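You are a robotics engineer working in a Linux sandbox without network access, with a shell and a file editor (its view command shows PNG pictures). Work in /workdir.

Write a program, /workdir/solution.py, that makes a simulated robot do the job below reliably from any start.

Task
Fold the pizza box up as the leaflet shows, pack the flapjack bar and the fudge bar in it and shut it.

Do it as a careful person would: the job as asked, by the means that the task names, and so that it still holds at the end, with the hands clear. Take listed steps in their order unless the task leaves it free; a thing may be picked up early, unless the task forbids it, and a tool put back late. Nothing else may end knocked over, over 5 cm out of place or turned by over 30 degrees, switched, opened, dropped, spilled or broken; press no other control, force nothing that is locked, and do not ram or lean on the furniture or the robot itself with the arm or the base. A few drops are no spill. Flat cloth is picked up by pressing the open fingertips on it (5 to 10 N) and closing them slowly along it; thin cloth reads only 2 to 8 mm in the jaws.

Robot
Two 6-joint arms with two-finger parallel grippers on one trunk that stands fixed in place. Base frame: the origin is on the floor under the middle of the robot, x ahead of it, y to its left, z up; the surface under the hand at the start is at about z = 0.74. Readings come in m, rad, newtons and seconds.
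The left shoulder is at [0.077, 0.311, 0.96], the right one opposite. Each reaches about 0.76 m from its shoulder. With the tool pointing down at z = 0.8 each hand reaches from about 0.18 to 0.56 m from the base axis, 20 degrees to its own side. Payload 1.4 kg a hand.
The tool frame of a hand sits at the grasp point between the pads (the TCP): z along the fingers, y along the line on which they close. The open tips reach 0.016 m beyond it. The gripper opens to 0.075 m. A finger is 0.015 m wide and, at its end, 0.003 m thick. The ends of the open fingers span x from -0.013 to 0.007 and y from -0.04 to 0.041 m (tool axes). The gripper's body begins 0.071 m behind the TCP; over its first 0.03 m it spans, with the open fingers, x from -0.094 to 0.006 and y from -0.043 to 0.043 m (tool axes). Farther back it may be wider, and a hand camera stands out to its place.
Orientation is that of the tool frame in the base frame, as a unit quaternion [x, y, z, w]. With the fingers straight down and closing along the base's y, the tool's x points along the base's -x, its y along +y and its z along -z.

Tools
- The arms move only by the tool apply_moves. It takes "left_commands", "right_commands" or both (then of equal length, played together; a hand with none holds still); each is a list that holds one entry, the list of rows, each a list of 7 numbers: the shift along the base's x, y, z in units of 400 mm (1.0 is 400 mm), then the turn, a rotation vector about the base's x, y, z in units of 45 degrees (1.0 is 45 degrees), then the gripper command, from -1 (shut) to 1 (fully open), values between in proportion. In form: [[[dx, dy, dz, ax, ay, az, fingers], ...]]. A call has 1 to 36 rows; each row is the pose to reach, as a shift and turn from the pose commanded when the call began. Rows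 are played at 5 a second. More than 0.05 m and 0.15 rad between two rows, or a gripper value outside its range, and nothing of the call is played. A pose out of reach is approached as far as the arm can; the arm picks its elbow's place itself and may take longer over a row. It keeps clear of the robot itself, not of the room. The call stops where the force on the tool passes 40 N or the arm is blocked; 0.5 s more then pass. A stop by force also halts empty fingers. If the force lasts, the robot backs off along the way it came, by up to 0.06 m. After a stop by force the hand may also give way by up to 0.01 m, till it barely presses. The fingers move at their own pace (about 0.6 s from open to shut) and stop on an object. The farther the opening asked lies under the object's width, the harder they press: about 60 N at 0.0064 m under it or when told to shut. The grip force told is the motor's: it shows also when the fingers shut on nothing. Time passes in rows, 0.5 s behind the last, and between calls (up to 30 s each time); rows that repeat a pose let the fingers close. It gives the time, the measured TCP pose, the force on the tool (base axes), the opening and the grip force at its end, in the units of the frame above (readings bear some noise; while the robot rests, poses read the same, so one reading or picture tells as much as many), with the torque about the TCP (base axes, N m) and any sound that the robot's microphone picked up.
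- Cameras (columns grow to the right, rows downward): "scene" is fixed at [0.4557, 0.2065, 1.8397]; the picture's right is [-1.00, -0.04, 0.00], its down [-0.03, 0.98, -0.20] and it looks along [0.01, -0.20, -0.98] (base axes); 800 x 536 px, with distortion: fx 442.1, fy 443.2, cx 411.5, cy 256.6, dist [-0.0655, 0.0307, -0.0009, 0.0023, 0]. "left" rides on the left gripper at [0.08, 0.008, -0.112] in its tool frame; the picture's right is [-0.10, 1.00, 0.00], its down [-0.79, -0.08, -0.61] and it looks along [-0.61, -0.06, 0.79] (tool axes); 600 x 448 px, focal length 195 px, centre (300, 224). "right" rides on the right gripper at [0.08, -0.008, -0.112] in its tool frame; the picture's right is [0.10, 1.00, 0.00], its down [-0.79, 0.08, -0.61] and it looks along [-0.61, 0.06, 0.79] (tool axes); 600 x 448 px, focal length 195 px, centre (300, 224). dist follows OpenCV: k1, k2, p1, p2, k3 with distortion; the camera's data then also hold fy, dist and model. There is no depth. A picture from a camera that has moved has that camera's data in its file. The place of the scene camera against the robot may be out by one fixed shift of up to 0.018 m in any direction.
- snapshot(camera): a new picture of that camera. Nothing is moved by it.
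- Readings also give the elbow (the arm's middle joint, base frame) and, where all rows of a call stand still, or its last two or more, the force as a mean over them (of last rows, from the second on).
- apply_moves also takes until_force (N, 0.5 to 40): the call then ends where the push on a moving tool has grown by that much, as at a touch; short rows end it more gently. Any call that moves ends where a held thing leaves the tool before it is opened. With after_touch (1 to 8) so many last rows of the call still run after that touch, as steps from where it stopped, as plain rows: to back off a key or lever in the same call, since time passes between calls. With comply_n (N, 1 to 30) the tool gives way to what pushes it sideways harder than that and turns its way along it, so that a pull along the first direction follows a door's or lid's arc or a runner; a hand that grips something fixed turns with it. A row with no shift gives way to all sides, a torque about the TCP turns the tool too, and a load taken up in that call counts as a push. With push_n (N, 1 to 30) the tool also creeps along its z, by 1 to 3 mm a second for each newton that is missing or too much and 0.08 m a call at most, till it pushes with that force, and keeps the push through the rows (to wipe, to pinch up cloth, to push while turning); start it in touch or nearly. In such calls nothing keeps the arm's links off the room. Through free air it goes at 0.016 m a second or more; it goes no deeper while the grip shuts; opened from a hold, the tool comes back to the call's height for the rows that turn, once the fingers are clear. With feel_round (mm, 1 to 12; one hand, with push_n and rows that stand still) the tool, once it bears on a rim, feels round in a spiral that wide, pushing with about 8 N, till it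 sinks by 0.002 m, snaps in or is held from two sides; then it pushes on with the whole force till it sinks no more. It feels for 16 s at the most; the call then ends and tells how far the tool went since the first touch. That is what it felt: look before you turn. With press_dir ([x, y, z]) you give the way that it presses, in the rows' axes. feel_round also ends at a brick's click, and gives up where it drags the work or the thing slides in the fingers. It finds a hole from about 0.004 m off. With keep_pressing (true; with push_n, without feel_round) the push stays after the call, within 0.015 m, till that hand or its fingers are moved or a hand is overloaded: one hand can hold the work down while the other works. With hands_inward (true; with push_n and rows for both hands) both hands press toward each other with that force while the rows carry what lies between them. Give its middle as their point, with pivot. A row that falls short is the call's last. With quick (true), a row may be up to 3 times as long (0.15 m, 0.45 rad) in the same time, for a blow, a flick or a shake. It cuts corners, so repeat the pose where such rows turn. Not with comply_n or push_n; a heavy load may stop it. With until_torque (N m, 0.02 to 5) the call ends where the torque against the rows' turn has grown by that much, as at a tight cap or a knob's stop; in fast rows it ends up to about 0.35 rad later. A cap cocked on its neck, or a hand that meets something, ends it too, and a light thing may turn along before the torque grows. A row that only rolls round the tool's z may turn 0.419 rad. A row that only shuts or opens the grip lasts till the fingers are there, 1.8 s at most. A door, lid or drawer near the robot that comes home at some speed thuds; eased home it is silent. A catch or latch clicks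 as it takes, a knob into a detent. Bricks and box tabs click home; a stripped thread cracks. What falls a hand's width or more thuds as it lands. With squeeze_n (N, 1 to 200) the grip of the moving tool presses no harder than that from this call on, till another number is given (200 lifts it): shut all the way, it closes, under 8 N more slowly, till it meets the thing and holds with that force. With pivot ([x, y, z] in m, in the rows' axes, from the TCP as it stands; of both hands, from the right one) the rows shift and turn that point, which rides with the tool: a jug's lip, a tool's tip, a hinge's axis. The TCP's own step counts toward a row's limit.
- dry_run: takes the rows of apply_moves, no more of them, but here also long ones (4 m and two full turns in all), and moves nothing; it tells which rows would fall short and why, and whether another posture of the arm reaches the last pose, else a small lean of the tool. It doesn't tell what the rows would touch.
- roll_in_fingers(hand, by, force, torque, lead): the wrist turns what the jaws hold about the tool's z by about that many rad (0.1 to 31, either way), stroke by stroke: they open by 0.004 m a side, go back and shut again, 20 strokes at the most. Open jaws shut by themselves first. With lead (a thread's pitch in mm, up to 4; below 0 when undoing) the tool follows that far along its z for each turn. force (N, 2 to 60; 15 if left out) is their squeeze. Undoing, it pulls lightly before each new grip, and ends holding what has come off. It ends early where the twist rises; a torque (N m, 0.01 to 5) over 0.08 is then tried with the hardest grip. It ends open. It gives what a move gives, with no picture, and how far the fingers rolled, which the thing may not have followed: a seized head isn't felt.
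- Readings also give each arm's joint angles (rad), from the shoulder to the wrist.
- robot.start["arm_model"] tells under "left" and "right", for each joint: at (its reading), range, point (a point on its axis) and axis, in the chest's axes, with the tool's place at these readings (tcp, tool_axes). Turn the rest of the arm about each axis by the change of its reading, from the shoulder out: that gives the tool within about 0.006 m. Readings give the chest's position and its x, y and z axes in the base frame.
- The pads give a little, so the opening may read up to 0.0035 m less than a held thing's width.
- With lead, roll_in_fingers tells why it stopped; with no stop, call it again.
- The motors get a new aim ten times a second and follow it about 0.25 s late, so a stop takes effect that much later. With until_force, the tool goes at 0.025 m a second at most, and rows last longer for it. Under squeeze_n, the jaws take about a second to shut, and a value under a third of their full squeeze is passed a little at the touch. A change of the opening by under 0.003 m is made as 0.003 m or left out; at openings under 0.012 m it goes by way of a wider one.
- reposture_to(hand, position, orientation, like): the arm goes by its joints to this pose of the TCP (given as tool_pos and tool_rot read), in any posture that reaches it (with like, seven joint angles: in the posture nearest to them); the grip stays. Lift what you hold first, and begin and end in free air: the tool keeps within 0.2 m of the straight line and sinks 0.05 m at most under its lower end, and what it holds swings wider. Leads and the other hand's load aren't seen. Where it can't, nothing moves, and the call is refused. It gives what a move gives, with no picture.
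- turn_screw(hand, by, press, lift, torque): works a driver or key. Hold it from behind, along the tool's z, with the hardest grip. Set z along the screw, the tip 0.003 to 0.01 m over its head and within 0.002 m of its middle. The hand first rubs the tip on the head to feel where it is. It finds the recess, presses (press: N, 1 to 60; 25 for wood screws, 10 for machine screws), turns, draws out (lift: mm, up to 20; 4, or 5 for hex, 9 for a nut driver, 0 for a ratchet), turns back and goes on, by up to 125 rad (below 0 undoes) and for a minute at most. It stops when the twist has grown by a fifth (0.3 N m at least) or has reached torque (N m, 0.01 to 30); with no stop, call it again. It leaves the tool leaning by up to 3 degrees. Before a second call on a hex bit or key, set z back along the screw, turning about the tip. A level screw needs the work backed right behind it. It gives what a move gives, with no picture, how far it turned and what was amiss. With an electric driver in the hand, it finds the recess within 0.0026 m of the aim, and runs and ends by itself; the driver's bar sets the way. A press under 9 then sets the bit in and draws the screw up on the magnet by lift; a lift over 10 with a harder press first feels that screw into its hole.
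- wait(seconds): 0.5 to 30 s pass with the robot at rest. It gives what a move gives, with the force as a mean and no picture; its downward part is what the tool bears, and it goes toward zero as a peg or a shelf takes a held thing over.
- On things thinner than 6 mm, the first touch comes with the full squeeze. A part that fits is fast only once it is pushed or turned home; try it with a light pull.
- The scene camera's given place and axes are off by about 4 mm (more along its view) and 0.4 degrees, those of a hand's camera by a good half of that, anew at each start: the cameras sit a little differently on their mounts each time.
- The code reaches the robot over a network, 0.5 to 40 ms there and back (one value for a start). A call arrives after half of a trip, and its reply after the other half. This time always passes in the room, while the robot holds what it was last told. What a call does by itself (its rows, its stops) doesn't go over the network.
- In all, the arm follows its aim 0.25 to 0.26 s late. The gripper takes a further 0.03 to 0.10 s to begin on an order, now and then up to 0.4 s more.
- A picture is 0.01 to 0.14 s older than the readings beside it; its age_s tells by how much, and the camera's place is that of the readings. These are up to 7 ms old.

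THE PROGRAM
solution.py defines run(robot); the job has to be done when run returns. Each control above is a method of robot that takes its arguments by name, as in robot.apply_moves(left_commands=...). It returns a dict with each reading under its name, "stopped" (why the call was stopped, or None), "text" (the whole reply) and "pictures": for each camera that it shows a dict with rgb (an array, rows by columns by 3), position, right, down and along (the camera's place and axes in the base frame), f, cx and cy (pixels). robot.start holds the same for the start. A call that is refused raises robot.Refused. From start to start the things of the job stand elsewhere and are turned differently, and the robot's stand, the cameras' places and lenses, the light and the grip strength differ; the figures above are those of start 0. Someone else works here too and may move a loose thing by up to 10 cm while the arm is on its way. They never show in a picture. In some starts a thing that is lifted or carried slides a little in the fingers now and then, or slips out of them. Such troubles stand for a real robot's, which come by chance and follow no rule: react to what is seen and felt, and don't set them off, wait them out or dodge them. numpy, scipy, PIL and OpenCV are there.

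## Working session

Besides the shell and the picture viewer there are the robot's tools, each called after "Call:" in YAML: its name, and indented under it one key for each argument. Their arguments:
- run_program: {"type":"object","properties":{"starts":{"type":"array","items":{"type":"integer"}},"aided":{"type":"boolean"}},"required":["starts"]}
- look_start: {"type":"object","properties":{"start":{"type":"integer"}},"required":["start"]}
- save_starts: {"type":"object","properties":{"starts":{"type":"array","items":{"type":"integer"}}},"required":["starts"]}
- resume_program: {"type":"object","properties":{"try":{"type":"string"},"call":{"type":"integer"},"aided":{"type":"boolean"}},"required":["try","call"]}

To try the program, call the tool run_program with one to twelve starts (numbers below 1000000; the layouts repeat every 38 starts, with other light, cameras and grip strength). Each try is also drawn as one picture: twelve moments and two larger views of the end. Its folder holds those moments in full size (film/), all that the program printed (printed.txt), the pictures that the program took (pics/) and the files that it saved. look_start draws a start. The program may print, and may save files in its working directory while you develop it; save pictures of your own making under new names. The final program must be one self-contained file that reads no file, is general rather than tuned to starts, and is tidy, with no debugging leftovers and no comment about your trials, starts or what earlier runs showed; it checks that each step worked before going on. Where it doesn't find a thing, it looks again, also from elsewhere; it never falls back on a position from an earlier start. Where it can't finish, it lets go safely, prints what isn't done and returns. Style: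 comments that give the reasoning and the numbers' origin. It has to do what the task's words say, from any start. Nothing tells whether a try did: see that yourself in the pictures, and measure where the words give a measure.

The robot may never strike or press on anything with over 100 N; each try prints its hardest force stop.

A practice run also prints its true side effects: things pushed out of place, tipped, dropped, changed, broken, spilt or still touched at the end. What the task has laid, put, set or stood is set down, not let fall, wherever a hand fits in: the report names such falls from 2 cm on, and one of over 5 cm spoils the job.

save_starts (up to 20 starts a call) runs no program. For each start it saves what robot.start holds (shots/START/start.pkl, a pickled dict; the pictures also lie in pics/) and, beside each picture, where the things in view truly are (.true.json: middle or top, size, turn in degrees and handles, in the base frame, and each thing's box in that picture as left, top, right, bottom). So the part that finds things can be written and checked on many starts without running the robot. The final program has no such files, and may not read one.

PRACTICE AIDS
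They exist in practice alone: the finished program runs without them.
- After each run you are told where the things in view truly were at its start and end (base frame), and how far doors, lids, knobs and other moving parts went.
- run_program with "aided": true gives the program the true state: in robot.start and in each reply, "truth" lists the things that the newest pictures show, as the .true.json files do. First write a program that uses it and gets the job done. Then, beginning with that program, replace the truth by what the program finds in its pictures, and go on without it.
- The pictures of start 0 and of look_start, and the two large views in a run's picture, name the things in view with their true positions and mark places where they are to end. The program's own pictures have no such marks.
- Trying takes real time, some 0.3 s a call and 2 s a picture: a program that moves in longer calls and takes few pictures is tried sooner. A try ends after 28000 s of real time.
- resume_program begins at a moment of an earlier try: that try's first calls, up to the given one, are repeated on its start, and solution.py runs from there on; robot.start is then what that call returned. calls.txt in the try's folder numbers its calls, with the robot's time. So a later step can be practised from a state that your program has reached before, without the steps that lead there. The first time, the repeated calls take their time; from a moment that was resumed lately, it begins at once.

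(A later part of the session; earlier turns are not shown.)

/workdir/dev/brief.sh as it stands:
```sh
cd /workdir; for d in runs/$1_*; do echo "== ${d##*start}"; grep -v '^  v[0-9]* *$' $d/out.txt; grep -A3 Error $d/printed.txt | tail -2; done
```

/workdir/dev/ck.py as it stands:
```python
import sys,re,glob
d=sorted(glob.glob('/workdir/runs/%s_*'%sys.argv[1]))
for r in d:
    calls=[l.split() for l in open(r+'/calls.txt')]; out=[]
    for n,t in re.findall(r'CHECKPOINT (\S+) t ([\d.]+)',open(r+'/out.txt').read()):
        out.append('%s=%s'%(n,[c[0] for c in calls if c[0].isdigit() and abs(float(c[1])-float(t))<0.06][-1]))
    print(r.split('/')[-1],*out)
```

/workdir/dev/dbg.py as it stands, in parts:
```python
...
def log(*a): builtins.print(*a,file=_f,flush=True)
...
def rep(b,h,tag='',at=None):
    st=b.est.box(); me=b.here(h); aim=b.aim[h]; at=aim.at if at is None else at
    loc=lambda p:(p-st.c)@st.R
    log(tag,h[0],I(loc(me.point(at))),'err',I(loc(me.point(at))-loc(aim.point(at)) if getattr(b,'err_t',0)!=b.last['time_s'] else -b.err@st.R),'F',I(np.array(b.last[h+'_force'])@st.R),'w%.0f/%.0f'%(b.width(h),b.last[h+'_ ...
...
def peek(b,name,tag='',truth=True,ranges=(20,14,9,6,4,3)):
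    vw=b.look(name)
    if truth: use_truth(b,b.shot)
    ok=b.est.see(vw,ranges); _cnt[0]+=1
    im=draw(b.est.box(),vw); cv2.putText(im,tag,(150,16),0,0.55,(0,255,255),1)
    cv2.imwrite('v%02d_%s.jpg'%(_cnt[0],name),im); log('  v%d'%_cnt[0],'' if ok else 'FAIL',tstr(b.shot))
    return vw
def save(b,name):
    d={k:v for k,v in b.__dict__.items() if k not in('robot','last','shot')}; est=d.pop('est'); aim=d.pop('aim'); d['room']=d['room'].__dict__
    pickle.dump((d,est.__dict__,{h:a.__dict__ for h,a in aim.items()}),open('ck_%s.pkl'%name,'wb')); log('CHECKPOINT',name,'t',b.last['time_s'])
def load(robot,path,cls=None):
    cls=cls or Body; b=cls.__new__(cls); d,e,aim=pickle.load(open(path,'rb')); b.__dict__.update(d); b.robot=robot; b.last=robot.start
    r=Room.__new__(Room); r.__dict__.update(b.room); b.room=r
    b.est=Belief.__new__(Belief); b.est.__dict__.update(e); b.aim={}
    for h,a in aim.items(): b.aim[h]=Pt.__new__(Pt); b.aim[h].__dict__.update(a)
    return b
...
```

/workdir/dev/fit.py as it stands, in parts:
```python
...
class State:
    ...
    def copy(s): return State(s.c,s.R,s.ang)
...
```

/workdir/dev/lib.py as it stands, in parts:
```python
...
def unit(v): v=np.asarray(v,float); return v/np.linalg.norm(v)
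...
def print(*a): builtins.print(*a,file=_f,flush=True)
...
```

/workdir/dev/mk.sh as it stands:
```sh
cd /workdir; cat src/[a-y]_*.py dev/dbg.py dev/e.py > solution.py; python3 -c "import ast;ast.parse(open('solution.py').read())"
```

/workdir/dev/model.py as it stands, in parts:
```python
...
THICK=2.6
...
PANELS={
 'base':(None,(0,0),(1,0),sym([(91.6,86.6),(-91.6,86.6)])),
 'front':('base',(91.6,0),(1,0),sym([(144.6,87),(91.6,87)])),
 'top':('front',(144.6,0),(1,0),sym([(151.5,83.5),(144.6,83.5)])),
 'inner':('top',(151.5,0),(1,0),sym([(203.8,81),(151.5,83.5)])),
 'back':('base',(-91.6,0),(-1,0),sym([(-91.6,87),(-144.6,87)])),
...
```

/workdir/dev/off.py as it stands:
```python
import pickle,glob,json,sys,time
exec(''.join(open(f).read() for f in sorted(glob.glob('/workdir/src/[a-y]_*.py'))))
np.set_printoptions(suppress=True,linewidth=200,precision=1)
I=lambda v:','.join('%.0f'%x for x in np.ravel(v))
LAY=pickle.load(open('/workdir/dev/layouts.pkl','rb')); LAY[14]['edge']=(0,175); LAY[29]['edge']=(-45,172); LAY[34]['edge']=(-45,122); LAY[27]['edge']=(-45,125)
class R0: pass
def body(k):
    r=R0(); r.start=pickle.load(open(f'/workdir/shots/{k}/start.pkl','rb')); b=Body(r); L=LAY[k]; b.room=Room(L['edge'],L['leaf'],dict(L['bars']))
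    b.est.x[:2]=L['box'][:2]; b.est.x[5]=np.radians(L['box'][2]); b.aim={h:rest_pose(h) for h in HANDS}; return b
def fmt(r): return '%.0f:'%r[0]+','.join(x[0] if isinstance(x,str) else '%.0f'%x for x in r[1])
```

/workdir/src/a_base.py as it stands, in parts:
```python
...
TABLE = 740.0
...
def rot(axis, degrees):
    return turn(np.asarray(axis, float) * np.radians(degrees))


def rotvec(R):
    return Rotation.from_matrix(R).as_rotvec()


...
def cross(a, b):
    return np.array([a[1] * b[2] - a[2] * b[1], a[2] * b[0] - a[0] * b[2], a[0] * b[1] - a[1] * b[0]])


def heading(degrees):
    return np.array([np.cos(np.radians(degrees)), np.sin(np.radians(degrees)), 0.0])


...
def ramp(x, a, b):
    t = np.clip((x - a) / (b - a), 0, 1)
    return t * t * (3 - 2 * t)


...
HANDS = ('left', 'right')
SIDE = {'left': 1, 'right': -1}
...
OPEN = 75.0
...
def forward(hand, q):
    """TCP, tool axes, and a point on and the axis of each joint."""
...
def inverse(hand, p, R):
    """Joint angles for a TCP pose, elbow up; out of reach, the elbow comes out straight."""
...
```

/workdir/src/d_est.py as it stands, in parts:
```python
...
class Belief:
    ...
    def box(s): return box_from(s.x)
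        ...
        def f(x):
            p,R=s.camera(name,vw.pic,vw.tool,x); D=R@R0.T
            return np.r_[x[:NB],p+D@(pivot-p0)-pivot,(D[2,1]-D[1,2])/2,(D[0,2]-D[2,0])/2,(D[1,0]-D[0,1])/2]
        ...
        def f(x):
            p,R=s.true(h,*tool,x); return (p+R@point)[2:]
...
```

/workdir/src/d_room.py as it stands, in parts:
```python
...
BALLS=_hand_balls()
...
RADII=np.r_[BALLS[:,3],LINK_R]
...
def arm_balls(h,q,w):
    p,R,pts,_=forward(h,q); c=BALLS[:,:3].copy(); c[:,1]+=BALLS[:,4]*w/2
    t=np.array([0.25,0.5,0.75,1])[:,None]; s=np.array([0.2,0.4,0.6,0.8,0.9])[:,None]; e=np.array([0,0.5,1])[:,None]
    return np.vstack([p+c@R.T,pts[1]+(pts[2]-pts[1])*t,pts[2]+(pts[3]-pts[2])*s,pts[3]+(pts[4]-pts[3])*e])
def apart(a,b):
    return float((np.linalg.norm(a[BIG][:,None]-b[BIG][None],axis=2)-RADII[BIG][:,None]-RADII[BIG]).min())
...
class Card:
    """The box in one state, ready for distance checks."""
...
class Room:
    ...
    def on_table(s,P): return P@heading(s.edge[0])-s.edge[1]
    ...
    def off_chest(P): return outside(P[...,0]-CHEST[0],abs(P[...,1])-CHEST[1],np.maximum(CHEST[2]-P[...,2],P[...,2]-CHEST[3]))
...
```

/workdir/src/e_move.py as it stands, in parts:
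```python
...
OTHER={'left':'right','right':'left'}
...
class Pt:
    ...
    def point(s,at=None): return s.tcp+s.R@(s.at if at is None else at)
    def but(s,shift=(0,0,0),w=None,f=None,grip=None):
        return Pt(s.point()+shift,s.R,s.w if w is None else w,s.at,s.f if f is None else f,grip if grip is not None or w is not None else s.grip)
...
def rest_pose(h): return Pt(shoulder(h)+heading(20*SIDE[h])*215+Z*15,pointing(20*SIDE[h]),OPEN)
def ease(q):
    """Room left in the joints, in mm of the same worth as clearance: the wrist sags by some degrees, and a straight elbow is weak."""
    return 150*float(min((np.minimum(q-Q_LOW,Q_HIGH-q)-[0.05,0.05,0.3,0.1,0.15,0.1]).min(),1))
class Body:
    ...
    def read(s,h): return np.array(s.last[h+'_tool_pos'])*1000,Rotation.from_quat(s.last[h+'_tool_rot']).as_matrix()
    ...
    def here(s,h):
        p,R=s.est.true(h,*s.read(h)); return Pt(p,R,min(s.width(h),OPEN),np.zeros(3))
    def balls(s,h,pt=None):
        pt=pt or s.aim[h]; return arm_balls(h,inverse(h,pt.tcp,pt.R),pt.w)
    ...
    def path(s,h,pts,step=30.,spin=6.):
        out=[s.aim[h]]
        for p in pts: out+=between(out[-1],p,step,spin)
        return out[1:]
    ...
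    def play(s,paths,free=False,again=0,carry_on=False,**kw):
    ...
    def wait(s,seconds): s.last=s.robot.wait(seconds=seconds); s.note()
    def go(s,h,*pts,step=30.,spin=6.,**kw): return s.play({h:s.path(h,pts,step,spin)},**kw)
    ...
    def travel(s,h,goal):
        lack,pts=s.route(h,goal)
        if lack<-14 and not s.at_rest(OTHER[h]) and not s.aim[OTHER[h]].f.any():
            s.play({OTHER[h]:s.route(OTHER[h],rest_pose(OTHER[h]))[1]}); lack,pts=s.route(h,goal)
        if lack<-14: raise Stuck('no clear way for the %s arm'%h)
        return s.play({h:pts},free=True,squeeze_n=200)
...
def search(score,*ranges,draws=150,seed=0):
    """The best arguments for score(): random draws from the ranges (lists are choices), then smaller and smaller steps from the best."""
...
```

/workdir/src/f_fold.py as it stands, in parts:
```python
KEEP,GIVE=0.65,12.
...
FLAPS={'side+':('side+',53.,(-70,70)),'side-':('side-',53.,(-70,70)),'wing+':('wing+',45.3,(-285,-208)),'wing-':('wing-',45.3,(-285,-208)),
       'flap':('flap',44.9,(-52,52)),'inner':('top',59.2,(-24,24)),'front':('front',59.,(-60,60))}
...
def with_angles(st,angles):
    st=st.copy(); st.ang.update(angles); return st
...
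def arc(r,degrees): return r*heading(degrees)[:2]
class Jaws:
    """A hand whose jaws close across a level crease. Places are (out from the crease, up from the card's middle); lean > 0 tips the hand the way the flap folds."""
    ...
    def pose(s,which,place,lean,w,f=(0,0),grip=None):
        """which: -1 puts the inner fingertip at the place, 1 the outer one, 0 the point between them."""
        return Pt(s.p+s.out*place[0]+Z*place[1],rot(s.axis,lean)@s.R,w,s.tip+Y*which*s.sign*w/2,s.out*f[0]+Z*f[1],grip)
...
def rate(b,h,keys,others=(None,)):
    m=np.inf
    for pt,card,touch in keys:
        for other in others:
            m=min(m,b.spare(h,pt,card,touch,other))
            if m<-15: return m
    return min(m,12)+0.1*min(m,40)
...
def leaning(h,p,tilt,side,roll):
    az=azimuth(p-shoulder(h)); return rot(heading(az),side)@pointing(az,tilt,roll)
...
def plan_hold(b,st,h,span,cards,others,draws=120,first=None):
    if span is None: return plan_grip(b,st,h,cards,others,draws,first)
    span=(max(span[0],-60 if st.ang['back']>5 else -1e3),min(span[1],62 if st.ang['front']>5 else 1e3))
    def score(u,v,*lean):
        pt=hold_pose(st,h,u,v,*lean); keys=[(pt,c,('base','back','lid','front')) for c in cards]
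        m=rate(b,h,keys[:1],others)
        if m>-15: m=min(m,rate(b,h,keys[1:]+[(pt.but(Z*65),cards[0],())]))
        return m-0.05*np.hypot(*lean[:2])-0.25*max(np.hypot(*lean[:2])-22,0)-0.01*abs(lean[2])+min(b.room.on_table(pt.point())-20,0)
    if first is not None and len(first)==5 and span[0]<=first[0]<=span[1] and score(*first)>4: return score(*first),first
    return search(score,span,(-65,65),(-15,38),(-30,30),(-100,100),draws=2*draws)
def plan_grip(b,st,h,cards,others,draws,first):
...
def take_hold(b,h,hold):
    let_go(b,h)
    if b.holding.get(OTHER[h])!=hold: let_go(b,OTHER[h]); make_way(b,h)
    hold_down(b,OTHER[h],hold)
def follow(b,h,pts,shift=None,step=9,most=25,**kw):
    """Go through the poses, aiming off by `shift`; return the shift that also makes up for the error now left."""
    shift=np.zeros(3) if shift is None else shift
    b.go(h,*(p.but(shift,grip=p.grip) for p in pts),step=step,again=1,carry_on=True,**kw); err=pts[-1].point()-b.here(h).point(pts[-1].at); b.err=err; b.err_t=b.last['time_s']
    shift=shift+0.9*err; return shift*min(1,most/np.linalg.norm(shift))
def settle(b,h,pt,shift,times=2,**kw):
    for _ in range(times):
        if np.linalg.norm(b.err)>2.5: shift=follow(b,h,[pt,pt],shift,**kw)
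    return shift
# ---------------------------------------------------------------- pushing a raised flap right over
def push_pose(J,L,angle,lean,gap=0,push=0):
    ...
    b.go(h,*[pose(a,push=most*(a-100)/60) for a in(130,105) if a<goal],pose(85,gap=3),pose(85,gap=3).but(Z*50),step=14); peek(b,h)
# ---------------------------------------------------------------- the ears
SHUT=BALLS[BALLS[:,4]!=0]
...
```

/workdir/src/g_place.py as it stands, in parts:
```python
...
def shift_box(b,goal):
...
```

```bash
cd /workdir && cat > dev/t16.py <<'E'
exec(open('/workdir/dev/off.py').read())
for k in sorted(LAY):
    L=LAY[k]; e=L['edge']; n=heading(e[0])
    print(k,'e',I(e),'box',I(L['box']),'leaf',I(L['leaf']),'d%.0f'%(n[:2]@L['leaf'][:2]-e[1]),*(I(v) for v in L['bars'].values()))
E
python3 dev/t16.py
```

```text
0 e -46,168 box 442,-146,53 leaf 523,-356,-50 d452 533,101,121 609,224,173
1 e 0,222 box 388,-151,66 leaf 721,-183,2 d497 337,70,-144 563,134,123
2 e -45,178 box 393,-17,41 leaf 599,-305,-57 d461 594,215,-124 683,70,73
3 e -45,226 box 504,-237,59 leaf 649,-363,-38 d490 592,110,-95 674,19,-139
4 e -46,176 box 464,-81,22 leaf 580,-279,-48 d430 650,298,-121 669,141,-150
5 e 0,270 box 483,-130,52 leaf 732,-241,0 d462 450,160,-120 621,150,104
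6 e 0,274 box 507,-208,119 leaf 763,-121,-10 d489 420,98,2 494,229,-23
8 e -44,232 box 397,-204,50 leaf 492,-444,-56 d430 618,-24,30 673,123,-129
9 e -45,172 box 403,-129,26 leaf 647,-292,-53 d492 570,179,94 670,77,99
10 e -46,130 box 351,-53,70 leaf 530,-327,-34 d475 584,187,-2 717,48,-7
11 e -45,178 box 389,-167,40 leaf 516,-325,-52 d417 502,139,-36 599,2,-126
12 e -45,214 box 374,-202,47 leaf 439,-491,-32 d444 540,-28,136 672,-162,-21
13 e -45,120 box 351,-205,51 leaf 441,-335,-42 d429 459,143,-34 693,10,-80
14 e 0,175 box 317,-191,110 leaf 576,-171,6 d401 477,87,-7 516,217,120
15 e -44,222 box 424,-205,8 leaf 613,-398,-48 d494 591,108,-151 470,36,-6
16 e 0,210 box 387,-144,68 leaf 679,-142,-8 d469 295,195,30 592,143,103
17 e 0,278 box 506,-183,76 leaf 716,-248,-14 d438 348,101,-95 582,195,95
18 e -45,120 box 367,-144,20 leaf 526,-256,-40 d433 492,161,-122 583,69,-179
19 e -46,118 box 361,-73,37 leaf 528,-229,-55 d415 603,250,-25 697,121,144
20 e 1,180 box 354,-170,83 leaf 682,-155,-4 d499 369,93,178 511,202,54
21 e -45,178 box 404,-72,34 leaf 611,-308,-51 d472 610,226,-43 703,18,-155
22 e -44,122 box 326,-121,46 leaf 431,-361,-48 d438 581,-79,174 506,96,-142
23 e -45,122 box 352,-190,28 leaf 549,-317,-40 d490 534,136,-25 595,-25,1
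24 e -45,122 box 280,-162,15 leaf 605,-312,-44 d526 496,137,18 640,-6,-104
25 e -45,178 box 379,-199,39 leaf 566,-331,-46 d456 485,147,31 565,117,-134
26 e -0,280 box 404,-175,85 leaf 698,-163,4 d419 431,183,121 575,191,79
27 e -45,125 box 403,-56,55 leaf 637,-238,-31 d494 604,123,158 723,187,107
28 e -45,226 box 397,-239,55 leaf 494,-447,-48 d439 535,74,81 677,-158,107
29 e -45,172 box 406,-162,63 leaf 475,-395,-42 d443 417,118,-122 642,1,-149
30 e -44,118 box 334,-205,25 leaf 387,-382,-51 d426 423,124,145 568,81,155
31 e -46,224 box 436,-156,19 leaf 579,-394,-25 d463 579,79,-151 662,-33,-43
32 e -45,164 box 399,-108,14 leaf 601,-241,-32 d431 511,172,45 670,117,-12
33 e -45,122 box 396,-158,26 leaf 584,-225,-48 d450 558,104,-144 660,70,-165
34 e -45,122 box 268,-172,61 leaf 509,-348,-42 d484 586,119,-119 607,-99,18
35 e 0,324 box 505,-211,78 leaf 742,-329,9 d415 442,86,-58 543,187,-178
36 e -44,132 box 255,-121,42 leaf 475,-322,-54 d432 485,116,-30 537,-71,82
37 e -0,280 box 470,-183,53 leaf 765,-129,9 d486 440,118,-70 584,145,30
```

```bash
cd /workdir && python3 - <<'E'
s=open('src/f_fold.py').read()
a=s.index('# ---------------------------------------------------------------- pushing a raised flap'); z=s.index('# ---------------------------------------------------------------- the ears')
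s=s[:a]+'''# ---------------------------------------------------------------- folding a flap with two hands
def scoop_pose(J,L,angle,start,lean,gap=0,force=(0,0)):
    """The outer pad behind a flap that stood at `start`: the flap's edge bears on the pad until the flap is the steeper of the two, then the fingertip bears on the flap. `force` is (toward the crease, round it)."""
    face=max(angle,90+lean); overlap=np.interp(angle,[35,80],[min(L*np.sin(np.radians(start))+THICK/2,14),14])
    tip=arc(L,angle)-arc(overlap,face)+arc(THICK/2*np.cos(np.radians(face-angle))+3*ramp(angle,95,150),face-90)
    return J.pose(1,tip+[gap,0],lean,34,arc(-force[0],angle)+arc(force[1],angle+90))
def plan_scoop(b,st,name,goal,draws=100):
    crease,L,span=FLAPS[name]; now=st.ang[name]; cards=[Card(with_angles(st,{name:a})) for a in(now,min(goal,100),goal)]; touch=(name,PANELS[name][0])
    def keys(h,sign,along,pitch,lean):
        J=Jaws(st,crease,h,sign,along,pitch); first=scoop_pose(J,L,now,now,lean,gap=9)
        return [(first.but(Z*45),cards[0],()),(first,cards[0],touch),(scoop_pose(J,L,min(goal,100),now,lean),cards[1],touch),(scoop_pose(J,L,goal,now,lean),cards[2],touch)]
    def plan(h,part):
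        def score(sign,along,pitch,lean):
            J=Jaws(st,crease,h,sign,along,pitch); edge=min(b.room.on_table(J.p+J.out*L)-15,0)*(now<15)*0.05
            return rate(b,h,keys(h,sign,along,pitch,lean))-0.08*abs(pitch)-0.1*abs(lean+9)+edge
        value,how=search(score,[1,-1],part,(-40,40),(-14,-7) if now<15 else (-25,10),draws=draws//2); line=(how[1]-30,how[1]+30)
        return value,[h]+how,keys(h,*how),((-270,-150),line) if name=='flap' else (line,(-68,68))
    cuts=np.linspace(*span,4)
    return best_pair(b,st,[(plan,h,tuple(cuts[i:i+2])) for h in HANDS for i in range(3)],draws)
def best_pair(b,st,options,draws):
    """The best way to share the work: (score, working hand's arguments, holding hand's). Each option plans the working hand and gives its key poses, the first where the work begins, and the patch of card to be held."""
    best=(-np.inf,None,None)
    for value,how,keys,patch in sorted((plan(*args) for plan,*args in options),key=lambda f:-f[0]):
        if value<max(best[0],-15) or best[0]>11: break
        h=how[0]; q0,q1=(inverse(h,p.tcp,p.R) for p in(rest_pose(h),keys[0][0]))
        others=[b.balls(h,k[0]) for k in keys]+[arm_balls(h,q0+(q1-q0)*t,OPEN) for t in(0.4,0.7)]
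        held=plan_hold(b,st,OTHER[h],patch,[k[1] for k in keys[1::2]],others,draws,b.holding.get(OTHER[h]))
        best=max(best,(min(value,held[0]+3),how,held[1]),key=lambda f:f[0])
    return best
def scoop(b,name,goal,force=0,seconds=5):
    r=plan_scoop(b,b.est.box(),name,goal); log('scoop',name,fmt(r),'hold',I(r[2] or 0)); _,(*how,lean),hold=r; h=how[0]; crease,L,_=FLAPS[name]; take_hold(b,h,hold)
    st=b.est.box(); now=st.ang[name]; b.travel(h,scoop_pose(Jaws(st,crease,*how),L,now,now,lean,gap=9).but(Z*45)); peek(b,h)
    st=b.est.box(); J=Jaws(st,crease,*how); now=max(st.ang[name],0); pose=lambda a,**k:scoop_pose(J,L,a,now,lean,**k); begin=now
    if now<12:
        for press in(6,10,14):
            shift=follow(b,h,[pose(now,gap=9).but(Z*10)],step=14)*[1,1,0]; down=pose(now,gap=9).but(shift-2*Z,f=-Z*press); against=pose(now).but(-2*Z,f=-Z*press-J.out*(7+0.7*press))
            b.go(h,down,down,against,against,step=4,again=1); rep(b,h,'edge')
            lift=[pose(a,force=(8,1)) for a in(now,now+6,now+14,now+24)]; b.play({h:lift}); rep(b,h,'lift')
            if (b.here(h).point(lift[-1].at)-lift[-1].point())@J.out>-8: break
            b.go(h,pose(35),pose(35,gap=20),step=14)
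        begin=now+24; shift=np.zeros(3)
    else: shift=follow(b,h,[pose(now,gap=9)],step=14)
    push=lambda a:(np.interp(a,[25,60],[7,0])*(1 if now<12 else 0.3),np.interp(a,[0,90,150],[1,2.5,4])*min(0.3+(a-now)/40,1)); free=min(goal,130)
    for end in([85] if begin<70<95<free else [])+[free]:
        rows=[pose(a,force=push(a)) for a in np.linspace(begin,end,int((end-begin)/8)+2)]; shift=follow(b,h,rows,shift*0.7,most=12); begin=end; rep(b,h,'at%d'%end)
    if goal>free:
        rows=[pose(a,force=push(a)) for a in np.linspace(free,goal,4)[1:]]
        if force: b.go(h,*(pt.but(shift*[1,1,0],f=(-0.3*J.out-Z)*force*k/3) for k,pt in enumerate(rows,1)),step=6,again=1)
        else: shift=follow(b,h,rows,shift*0.7,step=6,most=12); settle(b,h,rows[-1],shift,most=14)
    else: settle(b,h,rows[-1],shift,most=14)
    rep(b,h,'settled')
    if seconds: b.wait(seconds); rep(b,h,'held')
    free=min(KEEP*(goal-GIVE),85); b.go(h,*[pose(a,force=(0,(a-100)/15)) for a in(130,105) if a<goal],pose(free,gap=6),pose(free,gap=6).but(Z*50),step=14); peek(b,h)
'''+s[z:]
s=s.replace("""    span=(max(span[0],-60 if st.ang['back']>5 else -1e3),min(span[1],62 if st.ang['front']>5 else 1e3))
""","""    span,across=span if isinstance(span[0],tuple) else (span,(-65,65))
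    span=(max(span[0],-60 if st.ang['back']>5 else -1e3),min(span[1],62 if st.ang['front']>5 else 1e3))
""").replace("span[0]<=first[0]<=span[1] and score","span[0]<=first[0]<=span[1] and across[0]<=first[1]<=across[1] and score").replace("return search(score,span,(-65,65),","return search(score,span,across,")
open('src/f_fold.py','w').write(s)
E
cat > dev/t17.py <<'E'
exec(open('/workdir/dev/off.py').read())
b=body(26); b.room.bars={}; b.room.edge=(0,100); b.room.leaflet=(900,0,0)
T={'side+':89,'side-':89,'fear+':90,'fear-':90,'bear+':92,'bear-':92,'front':90,'top':80,'inner':99}
for p in eval(sys.argv[1]):
    st=State([*p[:2],TABLE],rot(Z,p[2]),T); t=time.time()
    print(p,*(fmt(plan_scoop(b,with_angles(st,a),n,g)) for n,g,a in(('wing+',157,{}),('wing-',157,{'wing+':92}),('flap',100,{'wing+':92,'wing-':92}))),'%.1fs'%(time.time()-t))
E
python3 dev/t17.py "[(405,-120,90),(400,-20,90),(400,40,90),(370,80,90),(480,-60,60),(540,0,45)]"; cat runs/048_start26/out.txt | tail -3; python3 dev/ck.py 048
```

```text
(405, -120, 90) -18:r,-1,-219,0,-8 -13:r,-1,-228,-0,-8 2:r,-1,35,-0,-9 4.1s
(400, -20, 90) 7:l,-1,-208,-30,-8 11:r,1,-261,0,-9 14:r,-1,1,-0,-9 4.9s
(400, 40, 90) 12:l,-1,-208,-15,-12 12:r,1,-261,0,-9 14:r,-1,1,-0,-9 5.9s
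(370, 80, 90) 11:r,1,-210,-0,-8 13:r,1,-261,0,-9 14:r,-1,-34,-0,-9 6.3s
(480, -60, 60) 11:l,-1,-209,-24,-13 10:r,-1,-220,-0,-9 14:r,-1,-2,0,-9 6.7s
(540, 0, 45) 14:l,-1,-212,-0,-9 13:r,-1,-272,-0,-9 14:r,-1,-15,-0,-9 5.4s
d30 145,46,20 r -285,33,-2 err 3,0,2 F -2,-1,22 w10/0 | flap=155
  v22  flap=86
CHECKPOINT flap t 672.1
048_start26 front=202 wing+=246 wing-=273 flap=291
```

```bash
cd /workdir && cat > dev/e.py <<'E'
def run(robot):
    b=load(robot,'/workdir/runs/048_start26/ck_front.pkl'); b.holding={}
    shift_box(b,(400,15,90)); save(b,'moved')
    scoop(b,'wing+',157); scoop(b,'wing-',157); scoop(b,'flap',95,seconds=2); save(b,'wings')
E
sh dev/mk.sh
```

```text
(no output)
```

Call:
resume_program:
  try: "048_start26"
  call: 202
  aided: true

```text
start 26: the program ran to its end; ended at 553 s after 61 calls; force stops 0; side effects: stall box back is still touched; picture: runs/061_start26/film.png
truly, at the start (base frame, m): pizza box middle [0.404, -0.175, 0.741], turned 175.0 degrees; flapjack bar middle [0.431, 0.183, 0.748], turned 121.0 degrees; pizza box inside top [0.404, -0.176, 0.743], turned 175.0 degrees; fudge bar middle [0.575, 0.191, 0.748], turned 79.0 degrees; pizza box right side middle [0.292, -0.164, 0.741], turned to -0.0 degrees (shut 90.0, open 0.0); pizza box right front ear middle [0.303, -0.047, 0.741], turned to -0.0 degrees (shut 90.0, open 0.0); pizza box right back ear middle [0.281, -0.281, 0.741], turned to 0.0 degrees (shut 90.0, open 0.0); pizza box front wall middle [0.416, -0.057, 0.741], turned to -0.0 degrees (shut 90.0, open 0.0); pizza box wall top middle [0.419, -0.027, 0.741], turned to -0.0 degrees (shut 90.0, open 0.0); pizza box back wall middle [0.393, -0.292, 0.741], turned to -0.0 degrees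 (shut 90.0, open 0.0); pizza box inner wall middle [0.421, 0.002, 0.741], turned to -0.0 degrees (shut 90.0, open 0.0); pizza box left side middle [0.517, -0.185, 0.741], turned to 0.0 degrees (shut 90.0, open 0.0); pizza box left front ear middle [0.528, -0.068, 0.741], turned to -0.0 degrees (shut 90.0, open 0.0); pizza box right lid wing middle [0.28, -0.399, 0.741], turned to 0.0 degrees (shut 90.0, open 0.0); pizza box left back ear middle [0.506, -0.302, 0.741], turned to 0.0 degrees (shut 90.0, open 0.0); pizza box lid middle [0.382, -0.405, 0.741], turned to 0.0 degrees (shut 90.0, open 0.0)
truly, at the end (base frame, m): pizza box middle [0.419, 0.015, 0.742], turned 176.0 degrees; flapjack bar middle [0.431, 0.183, 0.748], turned 121.0 degrees; pizza box inside top [0.419, 0.013, 0.743], turned 176.0 degrees; fudge bar middle [0.575, 0.191, 0.748], turned 79.0 degrees; pizza box back wall middle [0.412, -0.103, 0.741], turned to -0.0 degrees (shut 90.0, open 0.0); pizza box left back ear middle [0.472, -0.082, 0.769], turned to 78.8 degrees (shut 90.0, open 0.0); pizza box right back ear middle [0.355, -0.075, 0.769], turned to 78.6 degrees (shut 90.0, open 0.0); pizza box lid middle [0.405, -0.216, 0.742], turned to 0.3 degrees (shut 90.0, open 0.0); pizza box lid flap middle [0.398, -0.324, 0.743], turned to 0.7 degrees (shut 90.0, open 0.0); pizza box left lid wing middle [0.507, -0.226, 0.742], turned to 0.1 degrees (shut 90.0, open 0.0); pizza box right lid wing middle [0.302, -0.213, 0.742], turned to 0.7 degrees (shut 90.0, open 0.0); pizza box left side middle [0.506, 0.009, 0.768], turned to 88.8 degrees (shut 90.0, open 0.0); pizza box right side middle [0.333, 0.021, 0.768], turned to 89.0 degrees (shut 90.0, open 0.0); pizza box inner wall middle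 [0.425, 0.1, 0.77], turned to 98.8 degrees (shut 90.0, open 0.0); pizza box wall top middle [0.425, 0.103, 0.795], turned to 80.4 degrees (shut 90.0, open 0.0); leaflet middle [0.783, -0.148, 0.873], turned -87.0 degrees
truly, parts that move: pizza box right side turns from 90 (shut) to 0 (open) degrees: -0 at the start, -0 to 89 on the way, 89 at the end; pizza box right front ear turns from 90 (shut) to 0 (open) degrees: -0 at the start, -0 to 89.6 on the way, 89.6 at the end; pizza box right back ear turns from 90 (shut) to 0 (open) degrees: 0 at the start, 0 to 78.7 on the way, 78.6 at the end; pizza box front wall turns from 90 (shut) to 0 (open) degrees: -0 at the start, -0 to 89.5 on the way, 89.5 at the end; pizza box wall top turns from 90 (shut) to 0 (open) degrees: -0 at the start, -0 to 80.4 on the way, 80.4 at the end; pizza box back wall turns from 90 (shut) to 0 (open) degrees: -0 at the start, -0.1 to -0 on the way, -0 at the end; pizza box inner wall turns from 90 (shut) to 0 (open) degrees: -0 at the start, -0 to 98.8 on the way, 98.8 at the end; pizza box left side turns from 90 (shut) to 0 (open) degrees: 0 at the start, 0 to 88.8 on the way, 88.8 at the end
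```

```bash
cd /workdir && sh dev/brief.sh 061
```

```text
== 26
shift 399,-136,90 -> 400,15,90 4:s,l,-1,2,-13,0 side+ 1
  v1  front=90 top=80 inner=99 side+=89 side-=89 fear+=90 bear+=79 bear-=79 B399,-136,90
grasp l 3,88,36 err 1,1,-1 F 3,2,1 w3/16 | 
there l 150,88,37 err -2,2,0 F -4,-2,3 w3/16 | B396,10,90
CHECKPOINT moved t 451.4
scoop wing+ 10:l,-1,-213,-22,-14 hold -243,-48,-4,10,54
hold r -239,-48,1 err 4,0,-1 F 0,1,17 w0/36 | 
   !!  ['left OOR: row 23 (row 23: the arm would meet the other arm; short by 0.028 m and 0.07 rad)']
edge l -204,117,-10 err 9,-10,-8 F 3,12,6 w35/3 | 
lift l -202,116,-5 err 11,-8,-23 F -5,4,-3 w35/3 | wing+=4 B403,11,89
at85 l -197,114,7 err 16,28,-25 F 11,11,-1 w35/3 | wing+=12 B410,12,87
at130 l -194,110,-1 err 19,45,-28 F 6,13,0 w35/4 | wing+=3 B417,13,86
settled l -194,109,-1 err 19,54,-18 F 7,14,7 w35/4 | 
held l -194,109,-1 err 24,67,-23 F 7,14,7 w35/4 | 
   !!  ['left OOR: row 8 (row 8: the arm would meet the other arm; short by 0.009 m and 0.0 rad)']
  v4  wing+=1
scoop wing- 14:r,1,-261,0,-9 hold -231,45,23,-5,-77
hold l -224,50,-3 err 7,5,-6 F 5,4,22 w0/41 | 
edge r -260,-131,-1 err 0,-4,1 F -2,-6,10 w35/2 | 
lift r -260,-124,2 err 1,-1,-16 F 1,-12,-2 w35/3 | 
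at85 r -258,-79,28 err 2,7,-5 F 0,-8,-3 w34/0 | 
at130 r -261,-56,20 err 0,8,-8 F 0,-5,-1 w34/0 | 
settled r -261,-52,16 err 0,3,-1 F 0,3,1 w34/0 | 
held r -260,-52,16 err 1,13,-10 F -1,3,1 w34/0 | 
scoop flap 14:r,-1,1,-0,-9 hold -153,-6,21,-6,-51
   !!  ['right OOR: row 5 (row 5: the arm would meet the other arm; short by 0.013 m and 0.052 rad)']
   !!  ['left OOR: row 1 (row 1: the arm would meet the other arm; short by 0.013 m and 0.087 rad)']
   !!  ['the left forearm leant on something, up to 5 N']
hold l -144,-3,-2 err 8,3,-5 F 4,2,20 w0/40 | 
edge r -355,3,0 err 8,2,2 F -11,2,8 w35/5 | 
lift r -355,4,13 err 4,3,-5 F -8,-3,-2 w35/4 | lid=3
at95 r -352,3,33 err -35,2,1 F -13,-2,-1 w35/6 | lid=9
settled r -348,2,33 err -32,1,1 F -15,1,1 w35/7 | 
held r -348,2,33 err -46,2,1 F -15,1,2 w35/6 | 
  v8  lid=0
CHECKPOINT wings t 553.4
```

```bash
cd /workdir && cat > dev/e.py <<'E'
def run(robot):
    b=Body(robot); dice=np.random.default_rng(int(os.getcwd().split('start')[-1])); out=[]
    for h in HANDS: b.play({h:b.path(h,[rest_pose(h)])})
    def pose(h,p):
        for _ in range(200):
            R=leaning(h,p,dice.uniform(-25,45),dice.uniform(-40,40),dice.uniform(-105,105))
            if ease(inverse(h,p,R))>3: return R
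    def row(h,p,R): return [*((p-b.cmd[h][0])/400).tolist(),*(rotvec(R@b.cmd[h][1].T)/(np.pi/4)).tolist(),1.0]
    while len(out)<700:
        h=HANDS[dice.integers(2)]; g=OTHER[h]
        if len(out)%3:
            p=np.array([dice.uniform(300,520),dice.uniform(-220,220),dice.uniform(750,860)]); R=pose(g,p)
            q1=p+dice.normal(size=3)*[50,10,25]; q0=q1+heading(90*SIDE[h]+dice.uniform(-70,70))*300; S=pose(h,(q0+q1)/2)
            if R is None or S is None or q0[0]<280 or min(ease(inverse(h,q,S)) for q in np.linspace(q0,q1,5)[:4])<0: continue
            P=np.linspace(q0,q1,35); rows={g:[row(g,p,R)]*36,h:[row(h,*b.cmd[h])]+[row(h,q,S) for q in P]}; other=(p,R)
            rows[h][0]=row(h,q0+100*Z*0,S); rows[g][0]=row(g,*b.cmd[g])
        else:
            q1=np.array([dice.uniform(120,200),SIDE[h]*dice.uniform(-200,420),dice.uniform(750,880)]); q0=q1+[260,0,0]; S=pose(h,(q0+q1)/2)
            if S is None or min(ease(inverse(h,q,S)) for q in np.linspace(q0,q1,5)[:4])<0: continue
            P=np.linspace(q0,q1,35); rows={h:[row(h,q0,S)]+[row(h,q,S) for q in P]}; other=b.cmd[g]
        try: r=robot.dry_run(**{k+'_commands':[v] for k,v in rows.items()})
        except robot.Refused as e: r={'text':'REFUSED '+str(e)}
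        out.append((h,P,S,other,r['text']))
    pickle.dump(out,open('dry.pkl','wb'))
E
sh dev/mk.sh
```

```text
(no output)
```

Call:
run_program:
  starts: [26]

```text
start 26: the program ran to its end; ended at 33 s after 702 calls; force stops 0; side effects: none; picture: runs/062_start26/film.png
truly, at the start (base frame, m): pizza box middle [0.404, -0.175, 0.741], turned 175.0 degrees; flapjack bar middle [0.431, 0.183, 0.748], turned 121.0 degrees; pizza box inside top [0.404, -0.176, 0.743], turned 175.0 degrees; fudge bar middle [0.575, 0.191, 0.748], turned 79.0 degrees; pizza box right side middle [0.292, -0.164, 0.741], turned to -0.0 degrees (shut 90.0, open 0.0); pizza box right front ear middle [0.303, -0.047, 0.741], turned to -0.0 degrees (shut 90.0, open 0.0); pizza box right back ear middle [0.281, -0.281, 0.741], turned to 0.0 degrees (shut 90.0, open 0.0); pizza box front wall middle [0.416, -0.057, 0.741], turned to -0.0 degrees (shut 90.0, open 0.0); pizza box wall top middle [0.419, -0.027, 0.741], turned to -0.0 degrees (shut 90.0, open 0.0); pizza box back wall middle [0.393, -0.292, 0.741], turned to -0.0 degrees (shut 90.0, open 0.0); pizza box inner wall middle [0.421, 0.002, 0.741], turned to -0.0 degrees (shut 90.0, open 0.0); pizza box left side middle [0.517, -0.185, 0.741], turned to 0.0 degrees (shut 90.0, open 0.0); pizza box left front ear middle [0.528, -0.068, 0.741], turned to -0.0 degrees (shut 90.0, open 0.0); pizza box right lid wing middle [0.28, -0.399, 0.741], turned to 0.0 degrees (shut 90.0, open 0.0); pizza box left back ear middle [0.506, -0.302, 0.741], turned to 0.0 degrees (shut 90.0, open 0.0); pizza box lid middle [0.382, -0.405, 0.741], turned to 0.0 degrees (shut 90.0, open 0.0)
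truly, at the end (base frame, m): pizza box middle [0.404, -0.175, 0.741], turned 175.0 degrees; flapjack bar middle [0.431, 0.183, 0.748], turned 121.0 degrees; pizza box inside top [0.404, -0.176, 0.743], turned 175.0 degrees; fudge bar middle [0.575, 0.191, 0.748], turned 79.0 degrees; pizza box right lid wing middle [0.28, -0.399, 0.741], turned to 0.0 degrees (shut 90.0, open 0.0); pizza box right back ear middle [0.281, -0.281, 0.741], turned to 0.0 degrees (shut 90.0, open 0.0); pizza box lid middle [0.382, -0.405, 0.741], turned to 0.0 degrees (shut 90.0, open 0.0); pizza box back wall middle [0.393, -0.292, 0.741], turned to -0.0 degrees (shut 90.0, open 0.0); pizza box lid flap middle [0.372, -0.513, 0.741], turned to 0.0 degrees (shut 90.0, open 0.0); pizza box right side middle [0.292, -0.164, 0.741], turned to -0.0 degrees (shut 90.0, open 0.0); pizza box left lid wing middle [0.484, -0.418, 0.741], turned to 0.0 degrees (shut 90.0, open 0.0); pizza box left back ear middle [0.506, -0.302, 0.741], turned to 0.0 degrees (shut 90.0, open 0.0); pizza box left side middle [0.517, -0.185, 0.741], turned to 0.0 degrees (shut 90.0, open 0.0); pizza box right front ear middle [0.303, -0.047, 0.741], turned to -0.0 degrees (shut 90.0, open 0.0); pizza box front wall middle [0.416, -0.057, 0.741], turned to -0.0 degrees (shut 90.0, open 0.0)
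truly, parts that move: pizza box right side turns from 90 (shut) to 0 (open) degrees: -0 at the start, -0 to -0 on the way, -0 at the end; pizza box right front ear turns from 90 (shut) to 0 (open) degrees: -0 at the start, -0 to -0 on the way, -0 at the end; pizza box right back ear turns from 90 (shut) to 0 (open) degrees: 0 at the start, 0 to 0 on the way, 0 at the end; pizza box front wall turns from 90 (shut) to 0 (open) degrees: -0 at the start, -0 to -0 on the way, -0 at the end; pizza box wall top turns from 90 (shut) to 0 (open) degrees: -0 at the start, -0 to -0 on the way, -0 at the end; pizza box back wall turns from 90 (shut) to 0 (open) degrees: -0 at the start, -0 to -0 on the way, -0 at the end; pizza box inner wall turns from 90 (shut) to 0 (open) degrees: -0 at the start, -0 to -0 on the way, -0 at the end; pizza box left side turns from 90 (shut) to 0 (open) degrees: 0 at the start, 0 to 0 on the way, 0 at the end
```

```bash
cd /workdir && python3 - <<'E'
import pickle,glob
D=pickle.load(open(sorted(glob.glob('runs/*/dry.pkl'))[-1],'rb'))
for d in D[:5]: print(d[0],d[4][:520].replace('\n',' / '),'\n')
E
```

```text
right right hand would fall short: row 26, 27, 28, 29, 30, 31, 32, 33, 34, 35, 36 (row 26: the arm would meet the robot's body; short by 0.007 m and 0.0 rad; no clear posture reaches the last pose from here) 

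left left hand would fall short: row 27, 28, 29, 30, 31, 32, 33, 34, 35, 36 (row 27: the arm would meet the other arm; short by 0.008 m and 0.0 rad; another posture of the arm reaches the last pose) 

right right hand would fall short: row 33, 34, 35, 36 (row 33: the arm would meet the other arm; short by 0.011 m and 0.0 rad; another posture of the arm reaches the last pose) 

right right hand would fall short: row 26, 27, 28, 29, 30, 31, 32, 33, 34, 35, 36 (row 26: the arm would meet the robot's body; short by 0.007 m and 0.0 rad; no clear posture reaches the last pose from here) 

right right hand would fall short: row 26, 27, 28, 29, 30, 31, 32, 33, 34, 35, 36 (row 26: the arm would meet the other arm; short by 0.011 m and 0.0 rad; another posture of the arm reaches the last pose) 
```

```bash
cd /workdir && cat > dev/t18.py <<'E'
exec(open('/workdir/dev/off.py').read())
D=pickle.load(open('/workdir/runs/062_start26/dry.pkl','rb')); A=[];C=[];free=[]
for h,P,S,o,t in D:
    m=re.search(h+r" hand would fall short: [^(]*\(row (\d+): ([^;]*); short by ([\d.]+) m",t)
    if OTHER[h]+' hand would' in t: continue
    if not m: free.append((h,P[-1],S,o)); continue
    k=int(m.group(1))
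    if k<4: continue
    d=unit(P[1]-P[0]); p=P[k-2]-d*min(float(m.group(3))*1000,9)*0.6
    (A if 'other arm' in m.group(2) else C if 'body' in m.group(2) else []).append((h,p,S,o))
print(len(A),len(C),len(free)); pickle.dump((A,C,free),open('/workdir/dev/bound.pkl','wb'))
def skel(h,p,R):
    _,_,pts,_=forward(h,inverse(h,p,R)); f=p-R@[44,0,0]
    return np.array([pts[2],pts[3],pts[4],pts[4]+R[:,2]*90,p])
def seg(a,b,c,d):
    t=np.linspace(0,1,25)[:,None]; return np.linalg.norm((a+(b-a)*t)[:,None]-(c+(d-c)*t),axis=2).min()
pc=lambda x:I(np.percentile(x,[0,5,25,50,75,95,100]))
B=lambda h,p,R:arm_balls(h,inverse(h,p,R),75)
print('apart',pc([apart(B(h,p,S),B(OTHER[h],*o)) for h,p,S,o in A]))
print('wrist',pc([np.linalg.norm(B(h,p,S)[-3:,None]-B(OTHER[h],*o)[-3:],axis=2).min() for h,p,S,o in A]))
M=np.array([[[seg(*a[i:i+2],*c[j:j+2]) for j in range(4)] for i in range(4)] for a,c in((skel(h,p,S),skel(OTHER[h],*o)) for h,p,S,o in A)])
M=np.minimum(M,M.transpose(0,2,1)); print(np.percentile(M,1,axis=0)); print(np.percentile(M,15,axis=0))
print('chest',pc([(Room.off_chest(B(h,p,S))-RADII).min() for h,p,S,o in C]))
E
python3 dev/t18.py
```

```text
329 219 124
apart -48,-33,-21,-11,7,37,60
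wrist 81,117,126,137,152,202,250
[[ 94.3  92.1 112.8 129.9]
 [ 92.1  99.4  94.9  94.5]
 [112.8  94.9  40.2  29.7]
 [129.9  94.5  29.7  10.8]]
[[141.2 133.7 137.6 158.3]
 [133.7 122.6 108.4 109.6]
 [137.6 108.4  81.4  70. ]
 [158.3 109.6  70.   46.4]]
chest -20,-12,-0,2,4,19,50
```

```bash
cd /workdir && cat > dev/t19.py <<'E'
exec(open('/workdir/dev/off.py').read())
from scipy.optimize import least_squares
A,C,free=pickle.load(open('/workdir/dev/bound.pkl','rb'))
def fr(h,p,R):
    _,_,pts,ax=forward(h,inverse(h,p,R)); return np.vstack([p,R.T,pts[2],pts[3],pts[4]])
pair=lambda L:(np.array([fr(h,p,S) for h,p,S,o in L]),np.array([fr(OTHER[h],*o) for h,p,S,o in L]))
a,c=pair(A); fa,fc=pair(free)
def sph(F,x):
    K=(len(x)-3)//3; T=x[3:].reshape(K,3); P=F[:,:1]+T[None,:,0:1]*F[:,1:2]+T[None,:,1:2]*F[:,3:4]
    t=np.linspace(0,1,9)[None,:,None]; e=np.array([0.5,1])[None,:,None]
    return np.concatenate([P,F[:,4:5]+(F[:,5:6]-F[:,4:5])*t,F[:,5:6]+(F[:,6:7]-F[:,5:6])*e],1),np.r_[T[:,2],[x[0]]*8,x[1],[x[2]]*2]
def gap(a,c,x):
    (P,r),(Q,_)=sph(a,x),sph(c,x); return (np.linalg.norm(P[:,:,None]-Q[:,None],axis=3)-r[:,None]-r).min((1,2))
best=None; dice=np.random.default_rng(0)
for k in range(14):
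    x=np.r_[50,55,55,np.array([[-44,-100,45],[-44,-60,35],[-10,-20,15],[80,-118,30],[20,-120,20]],float).ravel()]+dice.normal(size=18)*12*(k>0)
    r=least_squares(lambda x:np.r_[gap(a,c,x),np.minimum(gap(fa,fc,x),0)],x,loss='soft_l1',f_scale=4,max_nfev=60)
    if best is None or r.cost<best.cost: best=r
x=best.x; print(I(x[:3]),[I(v) for v in x[3:].reshape(-1,3)],I(np.percentile(gap(a,c,x),[0,2,10,25,50,75,90,98,100])),I(np.percentile(gap(fa,fc,x),[0,2,10])))
g=gap(a,c,x)
for i in np.argsort(-g)[:5]: print('%.0f'%g[i],I(a[i,0]),I(c[i,0]),'w',I(a[i,6]),I(c[i,6]))
B=lambda h,p,R:arm_balls(h,inverse(h,p,R),75)
G=[(Room.off_chest(B(h,p,S))-RADII) for h,p,S,o in C]
for i in np.argsort([-g.min() for g in G])[:14]: h,p,S,o=C[i]; j=G[i].argmin(); print('%.0f'%G[i][j],h,I(p),j-len(BALLS),I(B(h,p,S)[j]),'wrist',I(B(h,p,S)[-1]),I(np.degrees(inverse(h,p,S))))
E
python3 dev/t19.py
```

```text
35,71,64 ['-81,-43,13', '11,-107,4', '51,-31,15', '156,-95,-23', '92,-136,-24'] -48,-22,-11,-5,0,7,15,36,69 -23,-19,-6
69 461,254,824 447,68,842 w 386,163,950 456,-16,992
65 395,-103,801 349,134,771 w 375,-118,971 282,46,903
41 479,-220,790 373,-67,783 w 428,-322,919 318,-132,932
40 461,-222,710 439,-114,756 w 369,-191,852 432,-19,899
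39 406,2,753 450,-141,752 w 403,103,892 359,-73,882
50 right 241,-233,848 -31 217,-184,880 wrist 227,-201,1017 31,-13,148,32,104,9
48 right 251,-341,864 -20 209,-396,895 wrist 223,-409,1020 -34,-12,146,36,66,5
47 left 240,416,880 -1 131,340,932 wrist 173,409,1038 -44,-33,156,23,77,5
46 left 258,339,862 -1 144,289,931 wrist 222,329,1030 -10,-27,154,26,95,14
42 right 216,-376,868 -76 198,-414,865 wrist 259,-343,1031 -12,-10,141,46,107,11
38 left 242,387,853 -1 130,334,923 wrist 216,359,1021 -21,-25,155,23,96,-1
26 left 210,304,838 -43 196,355,850 wrist 260,386,981 -23,6,140,47,70,-3
24 left 217,154,879 -58 181,129,880 wrist 154,186,1036 50,-37,158,21,99,-4
23 left 242,403,778 -23 196,400,843 wrist 244,444,946 -38,15,141,33,94,84
20 right 209,-361,864 -43 189,-310,862 wrist 244,-240,981 18,1,145,46,128,-5
19 right 187,-400,771 -1 140,-384,904 wrist 240,-471,918 -44,25,136,35,83,-5
19 left 274,365,852 -27 186,409,863 wrist 198,464,971 -50,5,144,37,59,70
18 left 207,402,840 -51 167,413,864 wrist 233,420,1009 -35,-5,142,41,99,37
18 right 217,-400,826 -76 178,-401,809 wrist 221,-486,975 -49,12,135,44,78,27
```

```bash
cd /workdir && cat > dev/t19.py <<'E'
exec(open('/workdir/dev/off.py').read())
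from scipy.optimize import least_squares
A,C,free=pickle.load(open('/workdir/dev/bound.pkl','rb'))
def fr(h,p,R):
    _,_,pts,ax=forward(h,inverse(h,p,R)); side=ax[1]; out=[]
    for o,z in((pts[3],unit(pts[3]-pts[2])),(pts[4],unit(pts[4]-pts[3]))): out.append(np.vstack([cross(side,z),side,z,o]))
    x0=out[1][0]; out.append(np.vstack([x0,cross(R[:,2],x0),R[:,2],pts[4]])); out.append(np.vstack([R.T,p])); return out
pair=lambda L:(np.array([fr(h,p,S) for h,p,S,o in L]),np.array([fr(OTHER[h],*o) for h,p,S,o in L]))
a,c=pair(A); fa,fc=pair(free)
INIT=[(0,0,0,-150,40),(0,0,0,-75,40),(0,0,0,0,45),(1,40,0,0,45),(1,-40,0,0,45),(1,0,0,0,45),(2,0,0,40,45),(3,-44,0,-100,40),(3,-44,40,-75,25),(3,-44,-40,-75,25),(3,-85,0,-70,20),(3,-5,35,-10,10),(3,-5,-35,-10,10),(3,80,0,-118,30),(3,20,0,-120,15)]
IDX=[i[0] for i in INIT]; X0=np.array([i[1:] for i in INIT],float)
def sph(F,x): G=F[:,IDX]; return G[:,:,3]+(G[:,:,:3]*x[None,:,:3,None]).sum(2),G
def gap(a,c,x,jac=False):
    x=x.reshape(-1,4); (P,G),(Q,H)=sph(a,x),sph(c,x); D=P[:,:,None]-Q[:,None]; d=np.linalg.norm(D,axis=3); g=(d-x[:,3:]-x[:,3]).reshape(len(a),-1); k=g.argmin(1); n=np.arange(len(a)); i,j=k//len(x),k%len(x)
    if not jac: return g[n,k]
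    u=D[n,i,j]/d[n,i,j,None]; J=np.zeros((len(a),len(x),4)); J[n,i,:3]+=(G[n,i,:3]*u[:,None]).sum(2); J[n,j,:3]-=(H[n,j,:3]*u[:,None]).sum(2); J[n,i,3]-=1; J[n,j,3]-=1
    return J.reshape(len(a),-1),i,j
f=lambda x:np.r_[gap(a,c,x),np.minimum(gap(fa,fc,x),0),0.03*(x-X0.ravel())]
Jf=lambda x:np.r_[gap(a,c,x,1)[0],gap(fa,fc,x,1)[0]*(gap(fa,fc,x)<0)[:,None],0.03*np.eye(X0.size)]
best=None; dice=np.random.default_rng(0); t=time.time()
while time.time()-t<100:
    x=X0.copy() if best is None else best.x.reshape(-1,4).copy()
    for i in dice.integers(len(x),size=2): x[i]=X0[i]+dice.normal(size=4)*[35,35,35,10]
    r=least_squares(f,x.ravel(),Jf,loss='soft_l1',f_scale=4,max_nfev=25)
    if best is None or r.cost<best.cost: best=r
x=best.x; _,i,j=gap(a,c,x,1); use=np.bincount(np.r_[i,j],minlength=len(X0))
for k,v,u in zip(IDX,x.reshape(-1,4),use): print(k,I(v),u)
print(I(np.percentile(gap(a,c,x),[0,2,10,25,50,75,90,98,100])),I(np.percentile(gap(fa,fc,x),[0,2,10])))
E
python3 dev/t19.py
```

```text
0 28,-4,-153,36 5
0 43,-35,-69,2 4
0 5,1,10,49 80
1 11,4,50,8 13
1 -66,1,-15,32 63
1 -67,1,4,33 243
2 2,-4,10,31 62
3 -80,-55,-71,13 31
3 -89,60,-60,7 32
3 -17,-0,-47,6 11
3 -106,-20,-77,6 25
3 20,57,-9,13 20
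3 1,-36,-7,3 1
3 88,-5,-124,10 60
3 32,-9,-75,7 8
-15,-7,-4,-2,0,2,5,10,15 -8,-3,-1
```

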